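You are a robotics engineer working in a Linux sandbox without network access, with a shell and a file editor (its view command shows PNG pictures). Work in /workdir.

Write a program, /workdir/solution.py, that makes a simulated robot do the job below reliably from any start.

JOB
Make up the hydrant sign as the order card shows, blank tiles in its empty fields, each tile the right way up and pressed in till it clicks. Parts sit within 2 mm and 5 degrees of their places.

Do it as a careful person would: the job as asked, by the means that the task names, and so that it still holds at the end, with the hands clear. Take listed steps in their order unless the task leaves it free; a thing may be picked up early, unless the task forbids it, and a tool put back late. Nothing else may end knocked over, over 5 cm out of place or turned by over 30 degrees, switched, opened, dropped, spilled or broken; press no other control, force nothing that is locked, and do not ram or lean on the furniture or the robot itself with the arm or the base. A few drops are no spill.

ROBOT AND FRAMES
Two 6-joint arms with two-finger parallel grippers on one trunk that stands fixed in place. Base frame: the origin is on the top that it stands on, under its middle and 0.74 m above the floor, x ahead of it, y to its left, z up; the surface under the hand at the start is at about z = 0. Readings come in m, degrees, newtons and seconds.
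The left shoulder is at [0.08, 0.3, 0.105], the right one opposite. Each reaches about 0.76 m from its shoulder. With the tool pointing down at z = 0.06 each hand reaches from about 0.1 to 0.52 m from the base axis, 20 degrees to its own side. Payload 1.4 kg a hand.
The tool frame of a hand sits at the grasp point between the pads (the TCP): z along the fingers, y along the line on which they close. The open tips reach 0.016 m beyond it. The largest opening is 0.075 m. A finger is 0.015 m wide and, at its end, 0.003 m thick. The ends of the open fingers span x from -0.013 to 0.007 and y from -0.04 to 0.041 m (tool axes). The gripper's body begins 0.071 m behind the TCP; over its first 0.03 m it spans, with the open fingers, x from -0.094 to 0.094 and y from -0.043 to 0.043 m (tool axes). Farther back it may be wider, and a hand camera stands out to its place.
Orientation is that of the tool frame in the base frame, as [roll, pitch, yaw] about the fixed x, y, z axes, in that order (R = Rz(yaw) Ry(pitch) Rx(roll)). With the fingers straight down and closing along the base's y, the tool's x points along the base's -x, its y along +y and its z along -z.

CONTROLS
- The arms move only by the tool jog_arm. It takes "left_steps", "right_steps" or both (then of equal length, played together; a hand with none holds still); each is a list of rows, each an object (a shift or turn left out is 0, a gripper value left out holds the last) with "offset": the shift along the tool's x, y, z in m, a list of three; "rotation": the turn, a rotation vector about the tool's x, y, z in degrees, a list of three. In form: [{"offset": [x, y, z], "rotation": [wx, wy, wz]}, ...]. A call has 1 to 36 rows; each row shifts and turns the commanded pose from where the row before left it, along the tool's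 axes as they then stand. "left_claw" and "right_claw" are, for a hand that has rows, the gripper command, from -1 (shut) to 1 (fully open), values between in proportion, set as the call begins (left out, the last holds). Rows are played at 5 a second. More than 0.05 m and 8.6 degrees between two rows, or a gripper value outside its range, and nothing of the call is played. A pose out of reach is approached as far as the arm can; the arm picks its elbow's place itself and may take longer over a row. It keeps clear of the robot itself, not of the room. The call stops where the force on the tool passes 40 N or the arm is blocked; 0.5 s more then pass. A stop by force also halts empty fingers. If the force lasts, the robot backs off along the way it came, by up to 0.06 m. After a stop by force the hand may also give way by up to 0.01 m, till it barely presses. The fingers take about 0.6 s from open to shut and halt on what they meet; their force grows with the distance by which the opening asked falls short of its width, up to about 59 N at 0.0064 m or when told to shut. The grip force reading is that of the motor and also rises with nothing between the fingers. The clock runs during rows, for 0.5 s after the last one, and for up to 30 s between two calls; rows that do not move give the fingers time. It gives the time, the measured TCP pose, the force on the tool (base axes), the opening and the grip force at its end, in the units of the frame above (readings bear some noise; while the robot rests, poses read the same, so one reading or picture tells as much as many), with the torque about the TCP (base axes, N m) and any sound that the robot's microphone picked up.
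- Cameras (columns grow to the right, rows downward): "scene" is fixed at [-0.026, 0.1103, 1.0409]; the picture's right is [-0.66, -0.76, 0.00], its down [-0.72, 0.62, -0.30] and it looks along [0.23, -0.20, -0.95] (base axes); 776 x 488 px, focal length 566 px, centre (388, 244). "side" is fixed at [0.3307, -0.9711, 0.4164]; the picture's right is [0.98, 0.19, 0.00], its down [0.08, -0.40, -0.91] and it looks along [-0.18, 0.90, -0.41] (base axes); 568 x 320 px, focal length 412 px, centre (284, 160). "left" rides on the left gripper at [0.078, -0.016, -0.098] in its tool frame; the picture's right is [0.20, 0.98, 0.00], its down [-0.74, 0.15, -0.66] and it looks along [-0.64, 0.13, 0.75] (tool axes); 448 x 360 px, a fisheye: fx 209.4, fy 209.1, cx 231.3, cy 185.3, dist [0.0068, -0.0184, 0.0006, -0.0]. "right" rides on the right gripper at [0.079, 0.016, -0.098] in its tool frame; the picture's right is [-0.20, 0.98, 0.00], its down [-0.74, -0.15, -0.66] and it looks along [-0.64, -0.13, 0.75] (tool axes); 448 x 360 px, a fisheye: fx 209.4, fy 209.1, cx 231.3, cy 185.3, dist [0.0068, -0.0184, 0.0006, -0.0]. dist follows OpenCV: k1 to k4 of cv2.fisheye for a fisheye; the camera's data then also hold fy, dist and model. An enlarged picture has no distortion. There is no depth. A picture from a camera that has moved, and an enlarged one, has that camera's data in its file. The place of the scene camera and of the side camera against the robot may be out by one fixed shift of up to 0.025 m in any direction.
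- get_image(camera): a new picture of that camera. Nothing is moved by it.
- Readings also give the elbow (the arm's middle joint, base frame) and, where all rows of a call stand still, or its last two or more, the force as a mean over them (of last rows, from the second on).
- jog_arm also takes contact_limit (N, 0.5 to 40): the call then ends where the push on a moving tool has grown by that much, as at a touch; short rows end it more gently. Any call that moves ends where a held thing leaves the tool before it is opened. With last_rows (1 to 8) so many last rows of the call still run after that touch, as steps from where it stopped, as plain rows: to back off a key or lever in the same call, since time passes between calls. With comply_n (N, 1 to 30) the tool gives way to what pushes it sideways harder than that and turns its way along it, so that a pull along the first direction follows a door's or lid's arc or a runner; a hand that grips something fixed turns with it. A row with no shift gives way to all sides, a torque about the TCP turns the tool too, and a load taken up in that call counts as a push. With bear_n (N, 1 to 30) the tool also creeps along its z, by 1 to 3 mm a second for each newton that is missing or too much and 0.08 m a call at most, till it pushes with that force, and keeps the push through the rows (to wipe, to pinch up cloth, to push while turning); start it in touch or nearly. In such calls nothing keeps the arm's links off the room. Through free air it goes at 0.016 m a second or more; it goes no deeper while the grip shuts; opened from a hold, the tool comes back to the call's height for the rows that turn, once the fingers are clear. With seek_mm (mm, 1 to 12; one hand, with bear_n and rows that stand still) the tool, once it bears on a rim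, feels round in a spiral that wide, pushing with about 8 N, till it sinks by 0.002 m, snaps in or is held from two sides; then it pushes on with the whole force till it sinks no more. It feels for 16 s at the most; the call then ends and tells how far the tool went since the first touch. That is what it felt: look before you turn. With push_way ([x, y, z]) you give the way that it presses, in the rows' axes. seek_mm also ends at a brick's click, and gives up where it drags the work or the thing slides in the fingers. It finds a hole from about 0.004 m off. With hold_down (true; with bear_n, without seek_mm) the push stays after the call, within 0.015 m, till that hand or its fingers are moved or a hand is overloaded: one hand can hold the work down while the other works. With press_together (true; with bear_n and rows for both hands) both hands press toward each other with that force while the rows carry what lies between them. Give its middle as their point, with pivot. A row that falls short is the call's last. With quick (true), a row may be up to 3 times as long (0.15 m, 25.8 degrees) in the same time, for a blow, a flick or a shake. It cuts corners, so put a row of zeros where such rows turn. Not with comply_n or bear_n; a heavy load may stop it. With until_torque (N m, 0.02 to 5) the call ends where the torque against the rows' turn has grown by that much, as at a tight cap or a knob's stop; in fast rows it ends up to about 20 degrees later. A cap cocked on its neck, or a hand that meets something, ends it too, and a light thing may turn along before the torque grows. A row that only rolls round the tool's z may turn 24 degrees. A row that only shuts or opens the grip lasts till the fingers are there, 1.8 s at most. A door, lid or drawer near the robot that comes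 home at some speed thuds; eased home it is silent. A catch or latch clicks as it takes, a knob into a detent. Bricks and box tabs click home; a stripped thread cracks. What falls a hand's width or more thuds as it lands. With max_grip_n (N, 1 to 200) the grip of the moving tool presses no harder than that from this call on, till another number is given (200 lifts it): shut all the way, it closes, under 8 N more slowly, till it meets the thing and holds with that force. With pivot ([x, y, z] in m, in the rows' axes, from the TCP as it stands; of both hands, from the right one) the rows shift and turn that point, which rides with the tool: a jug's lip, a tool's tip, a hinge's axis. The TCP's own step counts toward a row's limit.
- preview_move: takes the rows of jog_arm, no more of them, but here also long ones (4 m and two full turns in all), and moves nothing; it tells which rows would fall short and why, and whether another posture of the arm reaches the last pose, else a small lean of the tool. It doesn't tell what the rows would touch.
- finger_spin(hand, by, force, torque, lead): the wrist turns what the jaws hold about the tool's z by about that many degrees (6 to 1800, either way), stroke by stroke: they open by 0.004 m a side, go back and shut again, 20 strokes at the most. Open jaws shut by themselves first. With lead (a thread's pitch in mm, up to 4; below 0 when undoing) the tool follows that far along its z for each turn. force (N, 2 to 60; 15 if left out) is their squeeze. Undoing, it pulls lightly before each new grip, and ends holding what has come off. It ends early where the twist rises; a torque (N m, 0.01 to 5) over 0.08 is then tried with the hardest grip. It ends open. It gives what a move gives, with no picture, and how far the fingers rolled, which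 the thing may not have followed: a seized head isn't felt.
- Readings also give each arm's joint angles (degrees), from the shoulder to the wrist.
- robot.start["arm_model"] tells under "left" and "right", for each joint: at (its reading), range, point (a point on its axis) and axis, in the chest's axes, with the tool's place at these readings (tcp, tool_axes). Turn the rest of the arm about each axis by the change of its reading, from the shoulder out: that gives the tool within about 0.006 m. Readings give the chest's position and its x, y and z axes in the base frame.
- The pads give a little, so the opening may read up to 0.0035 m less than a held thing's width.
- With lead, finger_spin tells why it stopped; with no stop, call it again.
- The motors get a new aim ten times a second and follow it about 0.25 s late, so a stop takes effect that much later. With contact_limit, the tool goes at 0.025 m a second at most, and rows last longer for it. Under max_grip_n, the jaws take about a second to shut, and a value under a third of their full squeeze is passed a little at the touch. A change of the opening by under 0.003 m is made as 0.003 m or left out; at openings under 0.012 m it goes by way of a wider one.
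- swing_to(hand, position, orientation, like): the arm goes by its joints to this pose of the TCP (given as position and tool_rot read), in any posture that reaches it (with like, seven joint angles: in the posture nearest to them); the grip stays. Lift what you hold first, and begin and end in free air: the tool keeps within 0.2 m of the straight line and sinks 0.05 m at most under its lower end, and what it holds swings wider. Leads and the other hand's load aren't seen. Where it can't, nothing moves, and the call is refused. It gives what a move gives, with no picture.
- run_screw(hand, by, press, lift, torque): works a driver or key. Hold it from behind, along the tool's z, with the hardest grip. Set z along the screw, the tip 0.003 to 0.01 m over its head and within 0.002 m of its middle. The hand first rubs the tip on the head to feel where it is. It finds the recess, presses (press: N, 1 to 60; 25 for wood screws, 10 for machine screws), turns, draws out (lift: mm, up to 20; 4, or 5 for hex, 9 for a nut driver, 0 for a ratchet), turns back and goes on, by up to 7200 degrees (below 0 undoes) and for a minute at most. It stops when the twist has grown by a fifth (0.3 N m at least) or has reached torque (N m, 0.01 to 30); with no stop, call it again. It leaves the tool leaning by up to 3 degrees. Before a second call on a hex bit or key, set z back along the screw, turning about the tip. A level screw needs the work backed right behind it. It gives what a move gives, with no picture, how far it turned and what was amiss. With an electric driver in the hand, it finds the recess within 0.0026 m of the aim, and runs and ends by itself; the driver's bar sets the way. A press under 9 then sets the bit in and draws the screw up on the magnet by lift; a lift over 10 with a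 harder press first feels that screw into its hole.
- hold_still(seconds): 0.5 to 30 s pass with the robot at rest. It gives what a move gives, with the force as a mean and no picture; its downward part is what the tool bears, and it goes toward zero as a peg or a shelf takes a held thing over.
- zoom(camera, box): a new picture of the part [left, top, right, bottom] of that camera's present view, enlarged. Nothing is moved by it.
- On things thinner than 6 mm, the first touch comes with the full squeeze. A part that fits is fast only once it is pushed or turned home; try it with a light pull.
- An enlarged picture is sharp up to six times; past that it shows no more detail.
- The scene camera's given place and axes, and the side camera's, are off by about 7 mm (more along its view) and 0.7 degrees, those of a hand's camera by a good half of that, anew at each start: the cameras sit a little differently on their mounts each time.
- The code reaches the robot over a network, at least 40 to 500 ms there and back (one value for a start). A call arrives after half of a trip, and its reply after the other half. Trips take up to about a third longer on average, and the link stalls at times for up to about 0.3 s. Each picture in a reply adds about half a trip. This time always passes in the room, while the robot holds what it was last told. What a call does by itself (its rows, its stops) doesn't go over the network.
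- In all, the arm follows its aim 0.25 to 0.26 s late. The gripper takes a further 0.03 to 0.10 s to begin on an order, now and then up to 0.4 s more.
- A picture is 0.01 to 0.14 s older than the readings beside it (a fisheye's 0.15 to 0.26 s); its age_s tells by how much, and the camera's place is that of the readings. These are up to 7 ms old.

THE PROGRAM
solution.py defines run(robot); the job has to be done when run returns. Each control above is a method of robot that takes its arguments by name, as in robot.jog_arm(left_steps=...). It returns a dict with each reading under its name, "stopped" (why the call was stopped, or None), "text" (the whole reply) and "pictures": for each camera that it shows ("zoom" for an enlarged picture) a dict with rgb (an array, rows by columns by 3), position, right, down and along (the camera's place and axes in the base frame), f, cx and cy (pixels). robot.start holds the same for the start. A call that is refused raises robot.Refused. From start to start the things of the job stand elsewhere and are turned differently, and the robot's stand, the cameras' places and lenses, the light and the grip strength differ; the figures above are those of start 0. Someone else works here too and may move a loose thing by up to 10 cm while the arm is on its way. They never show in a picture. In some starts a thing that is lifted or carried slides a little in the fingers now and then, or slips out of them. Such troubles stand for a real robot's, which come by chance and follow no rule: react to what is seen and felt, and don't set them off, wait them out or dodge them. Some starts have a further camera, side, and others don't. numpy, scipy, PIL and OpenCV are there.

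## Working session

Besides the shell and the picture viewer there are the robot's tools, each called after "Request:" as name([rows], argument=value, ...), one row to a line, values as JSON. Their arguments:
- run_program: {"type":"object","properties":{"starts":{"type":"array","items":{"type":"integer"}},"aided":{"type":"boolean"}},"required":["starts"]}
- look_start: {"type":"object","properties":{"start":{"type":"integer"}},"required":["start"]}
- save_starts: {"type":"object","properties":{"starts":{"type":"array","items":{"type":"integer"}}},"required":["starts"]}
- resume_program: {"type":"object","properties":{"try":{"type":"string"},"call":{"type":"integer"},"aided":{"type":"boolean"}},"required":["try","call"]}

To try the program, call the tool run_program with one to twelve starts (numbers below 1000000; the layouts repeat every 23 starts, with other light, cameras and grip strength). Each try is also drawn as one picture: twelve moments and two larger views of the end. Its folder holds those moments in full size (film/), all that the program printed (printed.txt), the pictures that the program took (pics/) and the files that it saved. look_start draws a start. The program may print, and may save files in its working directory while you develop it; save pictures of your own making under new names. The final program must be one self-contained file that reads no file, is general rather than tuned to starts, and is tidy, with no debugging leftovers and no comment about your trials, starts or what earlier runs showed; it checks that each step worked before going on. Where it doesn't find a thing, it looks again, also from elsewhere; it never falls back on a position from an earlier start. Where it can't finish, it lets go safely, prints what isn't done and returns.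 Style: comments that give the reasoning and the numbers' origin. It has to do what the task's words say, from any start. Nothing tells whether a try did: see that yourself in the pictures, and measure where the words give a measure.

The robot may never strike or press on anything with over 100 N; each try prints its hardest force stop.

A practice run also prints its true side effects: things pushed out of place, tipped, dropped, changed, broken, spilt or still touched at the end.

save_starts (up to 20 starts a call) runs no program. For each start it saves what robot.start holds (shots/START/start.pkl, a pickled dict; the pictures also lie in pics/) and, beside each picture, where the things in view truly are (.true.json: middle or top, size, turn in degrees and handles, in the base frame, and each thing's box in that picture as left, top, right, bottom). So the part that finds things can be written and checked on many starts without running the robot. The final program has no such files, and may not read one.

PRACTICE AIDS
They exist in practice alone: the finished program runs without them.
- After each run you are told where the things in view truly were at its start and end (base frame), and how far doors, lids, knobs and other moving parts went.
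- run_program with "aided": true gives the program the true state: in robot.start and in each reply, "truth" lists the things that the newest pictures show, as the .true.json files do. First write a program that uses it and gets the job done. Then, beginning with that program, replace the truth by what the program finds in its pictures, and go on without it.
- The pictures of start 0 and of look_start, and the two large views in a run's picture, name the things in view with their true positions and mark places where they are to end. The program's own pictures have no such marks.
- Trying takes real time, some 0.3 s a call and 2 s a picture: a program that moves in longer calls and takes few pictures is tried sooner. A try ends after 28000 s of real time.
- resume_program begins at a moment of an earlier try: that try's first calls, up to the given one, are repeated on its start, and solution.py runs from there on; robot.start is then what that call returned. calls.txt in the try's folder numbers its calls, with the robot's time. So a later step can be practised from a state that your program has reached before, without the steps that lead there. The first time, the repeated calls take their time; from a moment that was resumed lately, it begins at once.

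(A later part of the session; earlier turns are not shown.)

View /workdir/view/a.png

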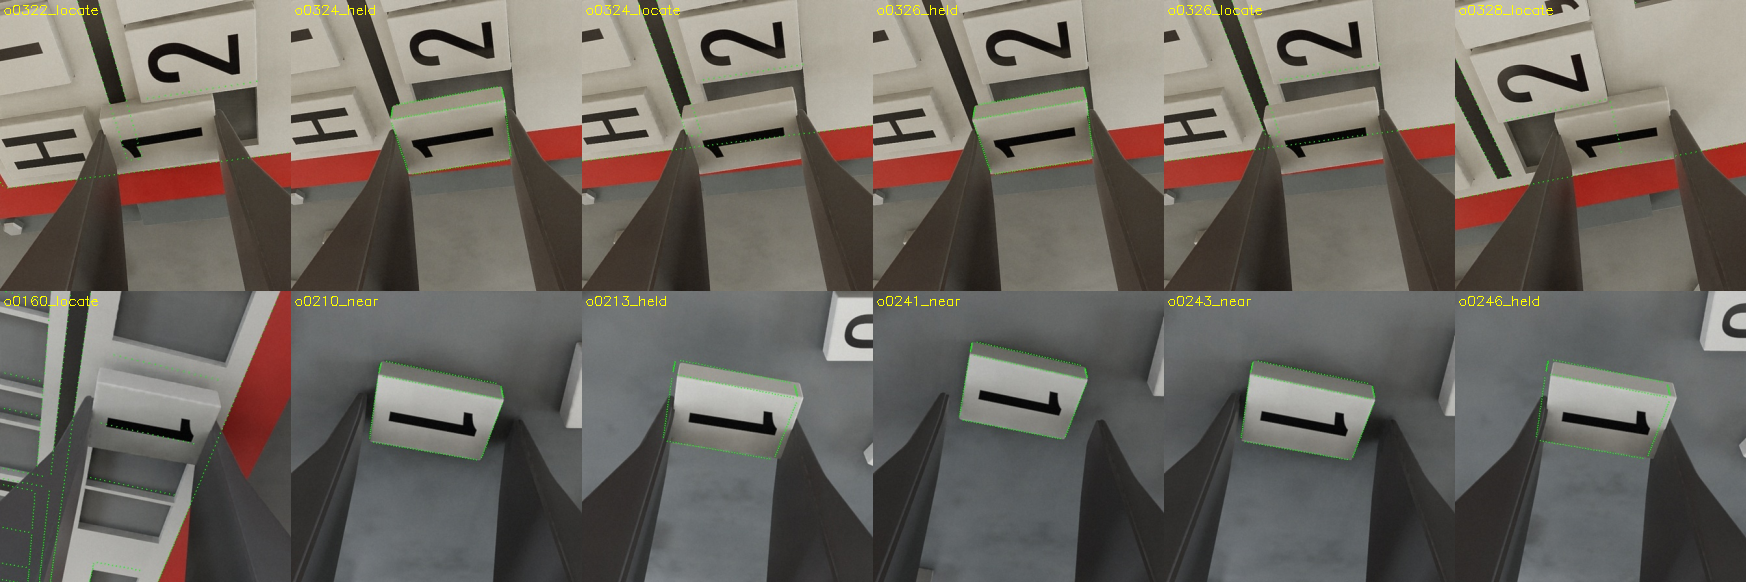

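```bash
cd /workdir && wc -l src/* && cat src/00_head.py src/10_geom.py
```

```text
   35 src/00_head.py
   65 src/10_geom.py
  312 src/20_vision.py
  233 src/30_arm.py
  301 src/40_job.py
  165 src/50_handle.py
  128 src/60_plan.py
 1239 total
"""Make up a hydrant sign from loose tiles as its order card shows."""
import cv2
import numpy as np
from scipy.ndimage import binary_fill_holes, gaussian_filter1d
from scipy.optimize import least_squares, linear_sum_assignment
from scipy.spatial.transform import Rotation

# ---------------------------------------------------------------------------
# The parts. Sizes are measured in enlarged pictures of them.
# ---------------------------------------------------------------------------
SIGN = (250.0, 200.0)
WHITE = (214.0, 164.0)
SIGN_HEIGHT = 16.3
THICK = 9.0
PLAY = 0.5
PROUD = 5.0
WIDE, NARROW, NUMBER = (25.0, 38.0), (12.0, 38.0), (50.0, 24.0)
FIELDS = [(x, 56.0, WIDE) for x in (-86.4, -49.4, -22.0, 5.4)] + [(72.0, 60.0, NUMBER)] + [
    (x + dx, y, size) for x, y in ((-53.8, -3.0), (53.8, -3.0), (0.0, -55.0))
    for dx, size in ((-34.6, WIDE), (-7.2, WIDE), (13.7, NARROW), (34.6, WIDE))]
TABLE = -SIGN_HEIGHT
CARD_SCALE = 1.224
CARD_BOARD = (-210.0, 210.0, -131.0, 171.0)
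HOLDER = (292.0, 208.0)

# ---------------------------------------------------------------------------
# The hand
# ---------------------------------------------------------------------------
TIPS = 16.0
OPENING = 75.0
TIP_CORNERS = np.array([(7.0, side * 38.7, TIPS - 1.8) for side in (-1, 1)])
STIFFNESS = np.array([80.0, 80.0, 80.0, 10.0, 10.0, 10.0])
STICTION = np.array([0.5, 0.9, 0.8, 0.6, 0.3, 0.5])
TRAVEL = 28.0
GRIP = 4.9


# ---------------------------------------------------------------------------
# Poses are 4 x 4 matrices, lengths in mm.
# ---------------------------------------------------------------------------
def pose(turn=np.eye(3), place=(0, 0, 0)):
    T = np.eye(4)
    T[:3, :3], T[:3, 3] = turn, place
    return T


def shift(x=0.0, y=0.0, z=0.0):
    return pose(place=(x, y, z))


def turn_by(vector):
    """The rotation matrix of a rotation vector in degrees."""
    return cv2.Rodrigues(np.radians(np.asarray(vector, float)))[0]


def turn_of(T):
    """The rotation vector of a pose in degrees."""
    return Rotation.from_matrix(T[:3, :3]).as_rotvec(degrees=True)


def level(x, y, z, yaw=0.0):
    return pose(turn_by((0, 0, yaw)), (x, y, z))


def yaw_of(T):
    return np.degrees(np.arctan2(T[1, 0], T[0, 0]))


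def tilt_of(T):
    return np.degrees(np.arccos(np.clip(T[2, 2], -1, 1)))


def twist(six):
    return pose(turn_by(six[3:]), six[:3])


def untwist(T):
    return np.r_[T[:3, 3], turn_of(T)]


def inverse(T):
    return pose(T[:3, :3].T, -T[:3, :3].T @ T[:3, 3])


def carry(T, points):
    return np.asarray(points, float) @ T[:3, :3].T + T[:3, 3]


def norm(vector):
    return float(np.linalg.norm(vector))


def box_corners(size, top=0.0, bottom=-THICK):
    """The corners of a tile; its frame lies in the middle of its printed face."""
    return np.array([(x * size[0] / 2, y * size[1] / 2, z) for z in (top, bottom)
                     for x, y in ((-1, 1), (1, 1), (1, -1), (-1, -1))])


HALF_TURN = level(0, 0, 0, 180)
POINT_DOWN = np.diag([1.0, -1.0, -1.0, 1.0])
```

```bash
cd /workdir && cat src/20_vision.py
```

```text
# ---------------------------------------------------------------------------
# Pictures. A "view" is a thing's pose in the camera's frame.
# ---------------------------------------------------------------------------
class Picture:
    def __init__(self, data):
        self.rgb = np.asarray(data["rgb"])
        self.height, self.width = self.rgb.shape[:2]
        axes = np.array([data["right"], data["down"], data["along"]], float).T
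        self.camera = pose(Rotation.from_matrix(axes).as_matrix(), 1000 * np.asarray(data["position"]))
        self.focal = np.array([data["f"], data.get("fy", data["f"])])
        self.centre = np.array([data["cx"], data["cy"]]) - 0.5  # array indices count pixel middles
        self.fisheye = data["dist"] if data.get("model") == "fisheye" else None
        self.grey = self.rgb[..., 1].astype(np.float32)  # in green, the red border is dark

    def pixels(self, view, points):
        seen = carry(view, points)
        if self.fisheye is None:
            return seen[..., :2] / np.maximum(seen[..., 2:], 1.0) * self.focal + self.centre
        aside = np.maximum(np.hypot(seen[..., 0], seen[..., 1]), 1e-9)
        angle = np.arctan2(aside, seen[..., 2])
        bent = angle * np.polyval(np.r_[self.fisheye[::-1], 1], angle ** 2)
        return seen[..., :2] * (bent / aside)[..., None] * self.focal + self.centre

    def holds(self, pixels, margin=0):
        return ((pixels >= margin) & (pixels <= np.array([self.width, self.height]) - 1 - margin)).all(-1)

    def box_round(self, view, points):
        """The zoom box that takes in these points."""
        pixels = self.pixels(view, points)
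        corners = np.clip(np.r_[pixels.min(0), pixels.max(0)], 0, [self.width, self.height] * 2)
        return corners.astype(int).tolist()

    def on_plane(self, view, pixels):
        """Where the rays of an undistorted picture meet the plane z = 0 of a view."""
        rays = np.c_[(np.reshape(pixels, (-1, 2)) - self.centre) / self.focal, np.ones(len(pixels))] @ view[:3, :3]
        eye = inverse(view)[:3, 3]
        return eye - rays * eye[2] / np.minimum(rays[:, 2:], -1e-3)

    def flatten(self, view, size, scale, image=None):
        """The plane z = 0 of a view as seen from straight above, and the part that is in the picture."""
        x, y = ((np.arange(round(side * scale)) + 0.5) / scale - side / 2 for side in size)
        x, y = np.meshgrid(x, -y)
        pixels = self.pixels(view, np.dstack([x, y, 0 * x])).astype(np.float32)
        flat = cv2.remap(self.grey if image is None else image, pixels[..., 0], pixels[..., 1],
                         cv2.INTER_LINEAR, borderMode=cv2.BORDER_REPLICATE)
        return flat, self.holds(pixels)

    def redness(self):
        red, green, blue = np.moveaxis(self.rgb.astype(np.float32), -1, 0)
        return (red - np.maximum(green, blue)) / (red + 20)

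    def cover(self, bodies, grow=3):
        """A mask of what convex bodies, each (view, corners), hide."""
        mask = np.zeros(self.grey.shape, np.uint8)
        for view, corners in bodies:
            if carry(view, corners)[:, 2].min() > 5:
                cv2.fillConvexPoly(mask, cv2.convexHull(self.pixels(view, corners).round().astype(np.int32)), 1)
        return cv2.dilate(mask, np.ones((2 * grow + 1,) * 2, np.uint8))


def edge(start, end, bright, signed=1, step=2.0, gap=1.5):
    """Samples of a straight edge: place, direction, the way to its brighter side, whether that is known."""
    start, end = np.asarray(start, float), np.asarray(end, float)
    length = norm(end - start)
    along = (end - start) / length
    places = start + np.outer(np.linspace(gap, length - gap, max(2, int(length / step))), along)
    return np.c_[places, np.tile(np.r_[along, bright, signed], (len(places), 1))]


def outline(x, y, size, bright=1):
    """The edges of a flat rectangle that is brighter outside (1) or inside (-1)."""
    corners = box_corners(size)[:4] + (x, y, 0)
    outward = np.array([(0, 1, 0), (1, 0, 0), (0, -1, 0), (-1, 0, 0)])
    return np.vstack([edge(corners[i], corners[(i + 1) % 4], bright * outward[i]) for i in range(4)])


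def measure_edges(picture, view, edges, reach, hidden):
    """Look for each edge sample up to `reach` pixels to its sides: pixel, normal, steepness, in view."""
    places = edges[:, :3]
    pixels = picture.pixels(view, places)
    along = picture.pixels(view, places + 0.1 * edges[:, 3:6]) - pixels
    along /= np.linalg.norm(along, axis=1, keepdims=True) + 1e-12
    normal = along[:, ::-1] * (-1, 1)
    normal *= np.sign(((picture.pixels(view, places + 0.1 * edges[:, 6:9]) - pixels) * normal).sum(1))[:, None]
    offsets = np.arange(-reach - 2, reach + 2.1, 0.5)
    line = pixels[:, None] + offsets[:, None] * normal[:, None]
    profile = np.mean([cv2.remap(picture.grey, (line + k * along[:, None]).astype(np.float32), None,
                                 cv2.INTER_LINEAR, borderMode=cv2.BORDER_REPLICATE) for k in range(-2, 3)], axis=0)
    slope = 2 * gaussian_filter1d(profile, 1.6, axis=1, order=1, mode="nearest")
    slope = np.where(edges[:, 9:] > 0, slope, np.abs(slope))
    peaks = (slope[:, 4:-4] >= slope[:, 3:-5]) & (slope[:, 4:-4] >= slope[:, 5:-3])
    nearness = 1 - 0.5 * (offsets[4:-4] / reach) ** 2
    best = (slope[:, 4:-4] * peaks * nearness).argmax(1)
    rows = np.arange(len(best))
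    before, peak, after = (slope[rows, best + k] for k in (3, 4, 5))
    between = np.clip(0.25 * (before - after) / np.minimum(before - 2 * peak + after, -1e-6), -0.5, 0.5)
    visible = picture.holds(pixels, 3)
    if hidden is not None:
        column, row = pixels[visible].round().astype(int).T
        visible[visible] = hidden[row, column] == 0
    found = pixels + normal * (offsets[best + 4] + between)[:, None]
    return found, normal, peak * peaks[rows, best] * visible, visible


def fit_edges(picture, view, edges_from, reaches, doubt, hidden=None, faintest=4.0):
    """Move a view till the thing's edges lie on those of the picture.

    `edges_from` gives the edges that show from an eye's place, `doubt` how far the first guess may be
    out along and about the thing's axes. Returns the view and the share of the edges that agree.
    """
    guess, stiffness = view, 1 / np.square(doubt)
    for reach in reaches:
        edges = edges_from(inverse(view)[:3, 3])
        found, normal, steepness, visible = measure_edges(picture, view, edges, reach, hidden)
        use = steepness > faintest
        if use.sum() < 12:
            return view, 0.0

        def misses(trial):
            return ((picture.pixels(trial, edges[use, :3]) - found[use]) * normal[use]).sum(1)

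        for spread in np.array([3, 2, 1, 1]) * max(0.4, reach / 5):  # far misses count less and less
            miss = misses(view)
            slopes = np.array([misses(view @ twist(0.01 * unit)) - miss for unit in np.eye(6)]).T / 0.01
            weight = 1 / (1 + (miss / spread) ** 2)
            pull = slopes.T @ (weight * miss) + stiffness * untwist(inverse(guess) @ view)
            view = view @ twist(-np.linalg.solve(slopes.T * weight @ slopes + np.diag(stiffness), pull))
    return view, (np.abs(misses(view)) < 0.8).sum() / visible.sum()


# ---------------------------------------------------------------------------
# The sign
# ---------------------------------------------------------------------------
BAR, STEM = (0, 25.0, (201.8, 5.8)), (0, -3.9, (5.8, 52.0))
_T_EDGES = np.vstack([outline(*BAR), outline(*STEM)])
PRINT_EDGES = np.vstack([outline(0, 0, WHITE, -1),
                         _T_EDGES[(np.abs(_T_EDGES[:, 0]) > 5) | (np.abs(_T_EDGES[:, 1] - 22) > 2)]])
RIMS = [outline(x, y, np.add(size, PLAY)) for x, y, size in FIELDS]


def sign_edges(filled=()):
    """The print's edges, and those rims of the empty recesses whose walls face away from the eye."""
    rims = np.vstack([PRINT_EDGES[:0]] + [rim for field, rim in enumerate(RIMS) if field not in filled])
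    return lambda eye: np.vstack([PRINT_EDGES, rims[((eye - rims[:, :3]) * rims[:, 6:9]).sum(1) > 0]])


def draw_sign(scale, margin=0):
    """The empty sign on the table: its brightness and its redness."""
    half = np.array(SIGN) / 2 + margin
    drawing = np.full((round(2 * half[1] * scale), round(2 * half[0] * scale), 2), (0.45, 0), np.float32)
    patches = [((0, 0, SIGN), (0.25, 1)), ((0, 0, WHITE), (1, 0)), (BAR, (0.2, 0)), (STEM, (0.2, 0))]
    for (x, y, size), shade in patches + [(field, (0.55, 0)) for field in FIELDS]:
        (left, top), (right, bottom) = (np.round((half + (x, -y) + k * np.array(size)) * scale).astype(int)
                                        for k in (-0.5, 0.5))
        drawing[top:bottom, left:right] = shade
    return drawing


def framed_fields(picture):
    """The white fields inside whole red frames, as views that put the T's bar above the middle."""
    red = cv2.morphologyEx((picture.redness() > 0.25).astype(np.uint8), cv2.MORPH_CLOSE, np.ones((3, 3)))
    contours, family = cv2.findContours(red, cv2.RETR_CCOMP, cv2.CHAIN_APPROX_NONE)
    lens = np.c_[np.r_[np.diag(picture.focal), [[0, 0]]], np.r_[picture.centre, 1]]
    views = []
    for index, contour in enumerate(contours):
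        if family[0, index, 3] < 0 or cv2.contourArea(contour) < 1500:
            continue
        hull = cv2.convexHull(contour, clockwise=False)
        quad = cv2.approxPolyDP(hull, 0.03 * cv2.arcLength(hull, True), True)[:, 0].astype(float)
        if len(quad) != 4:
            continue
        fits = []
        for first in range(4):
            _, turn, place = cv2.solvePnP(box_corners(WHITE)[:4], np.roll(quad, first, 0), lens, None,
                                          flags=cv2.SOLVEPNP_SQPNP)
            fits.append(fit_edges(picture, pose(cv2.Rodrigues(turn)[0], place.ravel()), lambda eye: PRINT_EDGES,
                                  (5, 3, 2), np.full(6, 100.0)))
        view, agreement = max(fits, key=lambda fit: fit[1])
        if agreement > 0.8:
            views.append(view)
    return views


def search_sign(picture, guesses):
    """The view of the empty sign, from guesses that may each be 60 mm out along the table."""
    scale, reach = 0.5, 60
    drawing = cv2.GaussianBlur(draw_sign(scale, reach), (0, 0), 0.7)
    image = np.dstack([picture.grey / np.percentile(picture.grey, 90), np.clip(2 * picture.redness(), 0, 1)])
    matches = []
    for view in guesses:
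        flat, inside = picture.flatten(view, SIGN, scale, image.astype(np.float32))
        scores = cv2.matchTemplate(drawing, flat, cv2.TM_CCOEFF_NORMED, mask=inside.astype(np.uint8))
        _, score, _, (column, row) = cv2.minMaxLoc(np.nan_to_num(scores, posinf=0, neginf=0))
        matches.append((score, view @ shift(reach - column / scale, row / scale - reach)))
    matches.sort(key=lambda match: -match[0])
    return max((fit_edges(picture, view, sign_edges(), (10, 6, 6, 3, 2), np.full(6, 100.0))
                for _, view in matches[:4]), key=lambda fit: fit[1])


# ---------------------------------------------------------------------------
# The tiles
# ---------------------------------------------------------------------------
ALONG_TABLE = np.array([10, 10, 0.02, 0.02, 0.02, 10])
INK_SCALE = 2  # pixels a mm in the pictures of what is printed on a field or a tile


def tile_edges(size, on_table=True):
    """A tile's outline from an eye's place, and the creases between its top and the sides that show.

    Only against the dark table is it known which side of the outline is the brighter one.
    """
    corners = box_corners(size)
    outward = np.array([(0, 1, 0), (1, 0, 0), (0, -1, 0), (-1, 0, 0)])

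    def edges_from(eye):
        facing = [((eye - corners[i]) @ outward[i]) / norm(eye) for i in range(4)]
        edges = []
        for i, j in ((0, 1), (1, 2), (2, 3), (3, 0)):
            if facing[i] < 0:
                edges.append(edge(corners[i], corners[j], -outward[i], on_table, 1.0))
            elif facing[i] > 0.15:  # on a side seen more steeply, its two edges run together
                edges.append(edge(corners[i], corners[j], -outward[i], 0, 1.0))
                edges.append(edge(corners[i + 4], corners[j + 4], (0, 0, 1), on_table, 1.0))
            if facing[i] * facing[j] < 0 and max(facing[i], facing[j]) > 0.3:
                edges.append(edge(corners[j], corners[j + 4], -corners[j] / norm(corners[j]), on_table, 1.0))
        return np.vstack(edges)
    return edges_from


def fit_tile(picture, view, size, doubt, hidden):
    """Fit a tile that lies on the table: first along the table, then in height and tilt as well."""
    pixel = norm(view[:3, 3]) / picture.focal[0]
    for reaches, freedom in (((3.0, 2.0, 1.0), ALONG_TABLE), ((1.0, 0.6, 0.4), doubt)):
        view, agreement = fit_edges(picture, view, tile_edges(size), np.maximum(np.divide(reaches, pixel), 1.5),
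                                    freedom, hidden)
    return view, agreement


def read_ink(picture, view, size):
    """How dark a face is, from 0 (paper) to 1 (black), short of its rim."""
    face, _ = picture.flatten(view, np.subtract(size, 3), INK_SCALE)
    return np.clip((0.8 - face / max(np.percentile(face, 80), 1)) / 0.45, 0, 1)


def ink_distance(wanted, seen):
    """From 0 (the same print) to 1 (nothing shared), whatever small shift lies between the two."""
    wanted, seen = (cv2.GaussianBlur(ink, (0, 0), 0.6 * INK_SCALE) for ink in (wanted, seen))
    room = 3 * INK_SCALE
    shared = cv2.matchTemplate(np.pad(wanted, room), seen, cv2.TM_CCORR).max()
    total = (wanted ** 2).sum() + (seen ** 2).sum()
    return float((total - 2 * shared) / (total + 2 * INK_SCALE ** 2))  # 2 mm2 of ink are only a speck


def ink_rise(picture, view, size):
    """How far the middle between a print's top and foot lies above the middle of its tile."""
    face, _ = picture.flatten(view, np.subtract(size, 4), 20)
    rows = np.flatnonzero((face < 0.55 * np.percentile(face, 80)).sum(1) > 20)
    return (len(face) - 1 - rows[0] - rows[-1]) / 40 if len(rows) else 0.0


class Tile:
    def __init__(self, place, size, ink, agreement):
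        self.place, self.size, self.ink, self.agreement = place, size, ink, agreement
        self.rise = 0.0  # known only from close by

    def turn(self):
        """Take the other end for its top."""
        self.place, self.ink, self.rise = self.place @ HALF_TURN, self.ink[::-1, ::-1].copy(), -self.rise


def find_tiles(picture, world, middle, extent, doubt, hidden=None):
    """The tiles that lie flat within a rectangle of the table; `world` is the view of the sign."""
    scale = 0.5
    ground = level(*middle[:2], TABLE + THICK)
    flat, inside = picture.flatten(world @ ground, extent, 1)
    if hidden is not None:
        inside &= picture.flatten(world @ ground, extent, 1, hidden)[0] == 0
    if inside.sum() < 3000:
        return []
    # Tiles are about 1.7 times as bright as the table; opening wipes out all that is as small as they.
    table = cv2.morphologyEx(cv2.medianBlur(flat.astype(np.uint8), 15), cv2.MORPH_CLOSE, np.ones((9, 9)))
    table = np.maximum(cv2.morphologyEx(table, cv2.MORPH_OPEN, np.ones((55, 55))), 0.8 * np.median(flat[inside]))
    bright = binary_fill_holes((flat > 1.33 * table) & inside).astype(np.float32)
    bright = cv2.resize(bright, None, fx=scale, fy=scale, interpolation=cv2.INTER_AREA)
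    eye = inverse(world @ ground)[:3, 3]
    foot = eye[:2] * THICK / eye[2]  # the foot shows beside the top, on the eye's side
    shapes, scores = [], []
    for size in (WIDE, NARROW, NUMBER):
        for yaw in range(0, 180, 6):
            top = carry(level(0, 0, 0, yaw), box_corners(size)[:4])[:, :2]
            face, whole = (cv2.fillConvexPoly(np.zeros((160, 160), np.uint8), cv2.convexHull(
                (corners * (2, -2) + 79.5).round().astype(np.int32)), 1) for corners in (top, np.r_[top, top + foot]))
            ring = cv2.dilate(whole, cv2.getStructuringElement(cv2.MORPH_ELLIPSE, (17, 17))) - whole
            kernel = cv2.resize(face / face.sum() - ring / ring.sum(), (40, 40), interpolation=cv2.INTER_AREA)
            shapes.append((size, yaw))
            scores.append(cv2.filter2D(bright, -1, 16 * kernel, borderType=cv2.BORDER_CONSTANT))
    shape, score = np.argmax(scores, axis=0), np.max(scores, axis=0)
    tiles = []
    while score.max() > 0.5:
        row, column = np.unravel_index(score.argmax(), score.shape)
        size, yaw = shapes[shape[row, column]]
        cv2.circle(score, (int(column), int(row)), round(15 * scale), 0, -1)
        guess = ground @ level(column / scale - extent[0] / 2, extent[1] / 2 - row / scale, 0, yaw)
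        if not picture.holds(picture.pixels(world @ guess, box_corners(np.add(size, 8)))).all():
            continue  # cut by the picture's border, a wide tile looks like a narrow one
        view, agreement = fit_tile(picture, world @ guess, size, doubt, hidden)
        place = inverse(world) @ view
        if agreement > 0.5 and all(norm(tile.place[:2, 3] - place[:2, 3]) > 12 for tile in tiles):
            tiles.append(Tile(place, size, read_ink(picture, view, size), agreement))
    return tiles
```

```bash
cd /workdir && cat src/30_arm.py
```

```text
# ---------------------------------------------------------------------------
# The arms
# ---------------------------------------------------------------------------
class Trouble(Exception):
    """A step did not work out."""


def finger_points(opening, side):
    """The outer shape of a finger as (x, thickness, height over its tip), from pictures of its side."""
    shape = np.array([(7, 3, 0), (0, 3, 0), (-8, 3, 0), (7, 0, 0), (-8, 0, 0), (-12, 4, 4), (-17, 6, 10), (7, 11, 25),
                      (-28, 10, 22), (-52, 20, 40), (-94, 28, 50), (7, 30, 60), (-45, 30, 60), (-94, 30, 90)], float)
    return np.c_[shape[:, 0], side * (opening / 2 + shape[:, 1]), TIPS - shape[:, 2]]


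def find_tip_corners(picture, brightest, mount):
    """The pixels of the open fingers' front corners; `brightest` shows them dark on a light ground."""
    view, corners, half = inverse(mount), [], 32
    for corner in TIP_CORNERS:
        here, beside, beyond = picture.pixels(view, corner + np.array([(0, 0, 0), (0, 1, 0), (0, 0, 1)]))
        out = (beside - here)[::-1] * (-1, 1) / norm(beside - here)
        out *= np.sign(out @ (beyond - here))
        patch = cv2.getRectSubPix(brightest, (2 * half + 1,) * 2, tuple(here))
        patch = cv2.resize(patch, None, fx=5, fy=5, interpolation=cv2.INTER_CUBIC)
        dark = patch < np.mean(np.percentile(patch, (3, 70)))
        _, labels, stats, _ = cv2.connectedComponentsWithStats(dark.astype(np.uint8))
        finger = np.argwhere(labels == 1 + stats[1:, cv2.CC_STAT_AREA].argmax())[:, ::-1]
        finger = (finger - 2) / 5 - half
        reach = finger @ out
        end = finger[reach > reach.max() - 1.5].mean(0)
        corners.append(here + end + out * (reach.max() - end @ out))
    return np.array(corners)


class Arm:
    """One arm. Poses are those of the true tool in the sign's frame, angles are the motors' readings."""

    TURNING = [0, 1, 3, 4, 5, 6]  # the third of the seven joints in the readings is fixed
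    WIDE_BOX = [130, 30, 330, 200]  # of the hand's camera: the fingertips and all below the camera
    NEAR_BOX = [160, 105, 300, 245]  # what is between the fingers, and 40 mm round it

    def __init__(self, robot, name):
        self.robot, self.name, self.reply = robot, name, robot.start
        model = robot.start["arm_model"][name]
        chest = pose(np.array(robot.start["chest axes"]).T, 1000 * np.array(robot.start["chest position"]))
        self.at, self.limits = (np.array(model[key])[self.TURNING] for key in ("at", "range"))
        self.points = carry(chest, 1000 * np.array(model["point"])[self.TURNING])
        axes = np.array(model["axis"])[self.TURNING] @ chest[:3, :3].T
        self.axes = axes / np.linalg.norm(axes, axis=1, keepdims=True)
        self.home = chest @ pose(Rotation.from_matrix(np.array(model["tool_axes"]).T).as_matrix(),
                                 1000 * np.array(model["tcp"]))
        self.lens = Picture(robot.start["pictures"][name])
        self.given_mount = self.mount = inverse(self.read_pose()) @ self.lens.camera
        self.offsets = np.zeros(6)  # true angles less readings
        self.sign = np.eye(4)  # the sign in the base frame, as this arm finds it
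        self.sightings, self.tips = [], None
        self.aim = self.angles()
        self.lags = 0.6 * np.array([-STICTION, STICTION])  # how far each joint trails, going down and going up
        self.heard = ""

    # -- kinematics --
    def chain(self, angles):
        """The tool in the base frame, and each joint's axis and a point on it."""
        T, axes, points = np.eye(4), [], []
        for axis, point, change in zip(self.axes, self.points, angles - self.at):
            axes.append(T[:3, :3] @ axis)
            points.append(carry(T, point))
            turn = turn_by(axis * change)
            T = T @ pose(turn, point - turn @ point)
        return T @ self.home, np.array(axes), np.array(points)

    def converge(self, goal, angles):
        """The angles near the given ones that put the model's tool on a pose in the base frame."""
        lever = 200.0  # weighs turns against shifts
        for _ in range(25):
            T, axes, points = self.chain(angles)
            miss = np.r_[goal[:3, 3] - T[:3, 3], lever * np.radians(turn_of(goal @ inverse(T)))]
            if norm(miss) < 0.01:
                return angles
            rates = np.c_[np.cross(axes, T[:3, 3] - points), lever * axes]
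            step = np.degrees(np.linalg.solve(rates @ rates.T + 10 * np.eye(6), rates @ miss))
            angles = angles + step * min(1, 25 / np.abs(step).max())
        return None

    def solve(self, tool, margin=2.0):
        """The readings for a tool pose, or None if a joint would be within `margin` of its end."""
        goal = self.sign @ tool
        wrist = carry(goal, (-44, 0, 0)) - self.points[0]  # the roll axis runs 44 mm beside the fingers
        angles = np.array([self.axes[0, 2] * np.degrees(np.arctan2(wrist[1], wrist[0])), 10, 100, 70, 90, 0])
        T, axes, _ = self.chain(angles)
        angles[5] = turn_of(goal @ inverse(T)) @ axes[5]
        angles = self.converge(goal, angles)
        if angles is None:
            return None
        angles = (angles - self.offsets + 180) % 360 - 180
        inside = (angles >= self.limits[:, 0] + margin) & (angles <= self.limits[:, 1] - margin)
        return angles if inside.all() and angles[2] > 20 else None  # a stretched elbow cannot steer

    def reach(self, tool):
        """The readings for a tool pose that is needed."""
        angles = self.solve(tool, margin=0)
        if angles is None:
            raise Trouble(f"a move leaves the reach of the {self.name} arm")
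        return angles

    def tool(self, angles=None):
        return inverse(self.sign) @ self.chain((self.angles() if angles is None else angles) + self.offsets)[0]

    def foot(self):
        """Where the arm stands."""
        return carry(inverse(self.sign), self.points[0])

    def leaning(self, angles, force, point):
        """How far beyond `angles` the soft joints must aim to push with a force (N) at a point."""
        _, axes, points = self.chain(angles + self.offsets)
        torques = np.cross(axes, carry(self.sign, point) - points) @ (self.sign[:3, :3] @ force) / 1000
        return np.degrees(torques / STIFFNESS)

    # -- readings --
    def read_pose(self):
        turn = Rotation.from_euler("xyz", self.reply[self.name + "_tool_rot"], degrees=True).as_matrix()
        return pose(turn, 1000 * np.array(self.reply[self.name + "_position"]))

    def angles(self, read=None):
        """The joint readings, refined by the pose's reading, which has more digits."""
        coarse = np.array(self.reply[self.name + "_joint angles"])[self.TURNING]
        fine = self.converge(self.read_pose() if read is None else read, coarse)
        return coarse if fine is None else fine

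    def opening(self):
        return 1000 * self.reply[self.name + "_width"]

    def force(self):
        reading = self.reply.get(self.name + "_mean force", self.reply[self.name + "_wrist_force"])
        return np.array(reading) @ self.sign[:3, :3]

    # -- moves --
    def swing(self, angles):
        """A move by the joints. Unlike rows it names its end outright, so it also clears their drift."""
        T = self.chain(angles)[0]
        try:
            self.reply = self.robot.swing_to(
                hand=self.name, position=(T[:3, 3] / 1000).tolist(), like=np.insert(angles, 2, 0).tolist(),
                orientation=Rotation.from_matrix(T[:3, :3]).as_euler("xyz", degrees=True).tolist())
        except self.robot.Refused as refusal:
            raise Trouble(f"the {self.name} arm cannot swing there: {refusal}") from refusal
        self.aim = np.array(angles, float)

    def rows(self, path):
        """The rows along a list of angles, split where a step is longer than a row may be."""
        rows, before = [], self.aim
        for angles in path:
            step = untwist(inverse(self.chain(before)[0]) @ self.chain(angles)[0])
            count = int(max(norm(step[:3]) / 40, norm(step[3:]) / 8)) + 1
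            poses = [self.chain(part)[0] for part in np.linspace(before, angles, count + 1)]
            for start, end in zip(poses, poses[1:]):
                step = untwist(inverse(start) @ end)
                rows.append({"offset": (step[:3] / 1000).tolist(), "rotation": step[3:].tolist()})
            before = angles
        return rows

    def play(self, path, opening=None):
        """Aim at each of the angles in turn, a fifth of a second each."""
        rows = self.rows(path)
        claw = {} if opening is None else {self.name + "_claw": float(np.clip(2 * opening / OPENING - 1, -1, 1))}
        for first in range(0, len(rows), 36):
            self.reply = self.robot.jog_arm(**{self.name + "_steps": rows[first:first + 36]}, **claw)
            self.heard += str(self.reply.get("heard") or "")
            if self.reply["stopped"]:
                self.swing(self.angles())
                return False
        self.aim = np.array(path[-1], float)
        return True

    def wait(self, rows, opening=None):
        self.play([self.aim] * rows, opening)

    def creep(self, goal, opening=None):
        """Go to a posture close by, each joint aiming beyond it by as much as its friction holds it back."""
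        now = self.angles()
        move, joints = goal - now, np.arange(6)
        way = (move > 0).astype(int)
        lag = self.lags[way, joints] * (np.abs(move) > 0.08)
        count = int(np.clip(np.abs(move)[:3].max() / 0.4, 2, 12))
        self.play(list(np.linspace(now, goal, count + 1)[1:] + lag) + [goal + lag] * 2, opening)
        trailing = np.clip(self.aim - self.angles(), -1.5 * STICTION, 1.5 * STICTION)
        self.lags[way, joints] += 0.4 * (trailing - lag) * (np.abs(move) > 0.5)
        dbg('creep', now, 'move', goal - now, 'used', lag, 'lag', self.aim - self.angles(), 'miss', untwist(inverse(self.tool(goal)) @ self.tool()))  #DBG

    def straight(self, start, end, step):
        """The angles along a straight line between two tool poses, `step` mm apart."""
        count = int(norm(end[:3, 3] - start[:3, 3]) / step) + 1
        turn, path = turn_of(end @ inverse(start)), []
        for share in np.arange(1, count + 1) / count:
            place = start[:3, 3] + share * (end[:3, 3] - start[:3, 3])
            path.append(self.reach(pose(turn_by(share * turn) @ start[:3, :3], place)))
        return path

    # -- the hand's camera --
    def look(self, box):
        """An enlarged picture, the readings it was taken at, and the view of the sign that these predict."""
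        picture = Picture(self.robot.zoom(camera=self.name, box=box)["pictures"]["zoom"])
        angles = self.angles(picture.camera @ inverse(self.given_mount))
        return picture, angles, inverse(self.tool(angles) @ self.mount)

    def fingers(self):
        """The fingers as bodies that hide things in the camera's picture."""
        return [(inverse(self.mount), np.r_[points, points * (1, 0, 1) + (0, side * self.opening() / 2, 0)])
                for side in (-1, 1) for points in (finger_points(self.opening(), side)[part] for part in (slice(0, 9), slice(7, 14)))]

    def calibrate(self):
        """Fit the joints' offsets, the camera's mount and the sign's place to all that was seen of them."""
        def unpack(values):
            return np.r_[0, values[:5]], self.given_mount @ twist(values[5:11]), level(*values[11:])

        def misses(values):
            offsets, mount, sign = unpack(values)
            # The usual sizes of the errors, from the robot's description, keep unseen ones near zero.
            terms = [values[:11] / (1, 1, 4, 1.5, 1, 4, 4, 4, 0.4, 0.4, 0.4), [(values[13] - SIGN_HEIGHT) / 5]]
            for angles, view in self.sightings:
                by_joints, by_sight = self.chain(angles + offsets)[0], sign @ inverse(mount @ view)
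                terms.append(untwist(inverse(by_sight) @ by_joints) / (0.6, 0.6, 0.6, 0.15, 0.15, 0.15))
            if self.tips is not None:
                picture, pixels = self.tips
                terms.append((picture.pixels(inverse(mount), TIP_CORNERS) - pixels).ravel() / 0.15)
            return np.concatenate(terms)

        start = np.r_[self.offsets[1:], untwist(inverse(self.given_mount) @ self.mount), self.sign[:3, 3], yaw_of(self.sign)]
        fit = least_squares(misses, start, diff_step=1e-4, x_scale=1.0, jac=lambda values: np.array(
            [misses(values + 0.01 * unit) - misses(values) for unit in np.eye(len(values))]).T / 0.01, max_nfev=12)
        self.offsets, self.mount, self.sign = unpack(fit.x)
        dbg(self.name, 'cal', fit.x, 'rms', np.sqrt(np.mean(fit.fun ** 2)))  #DBG
```

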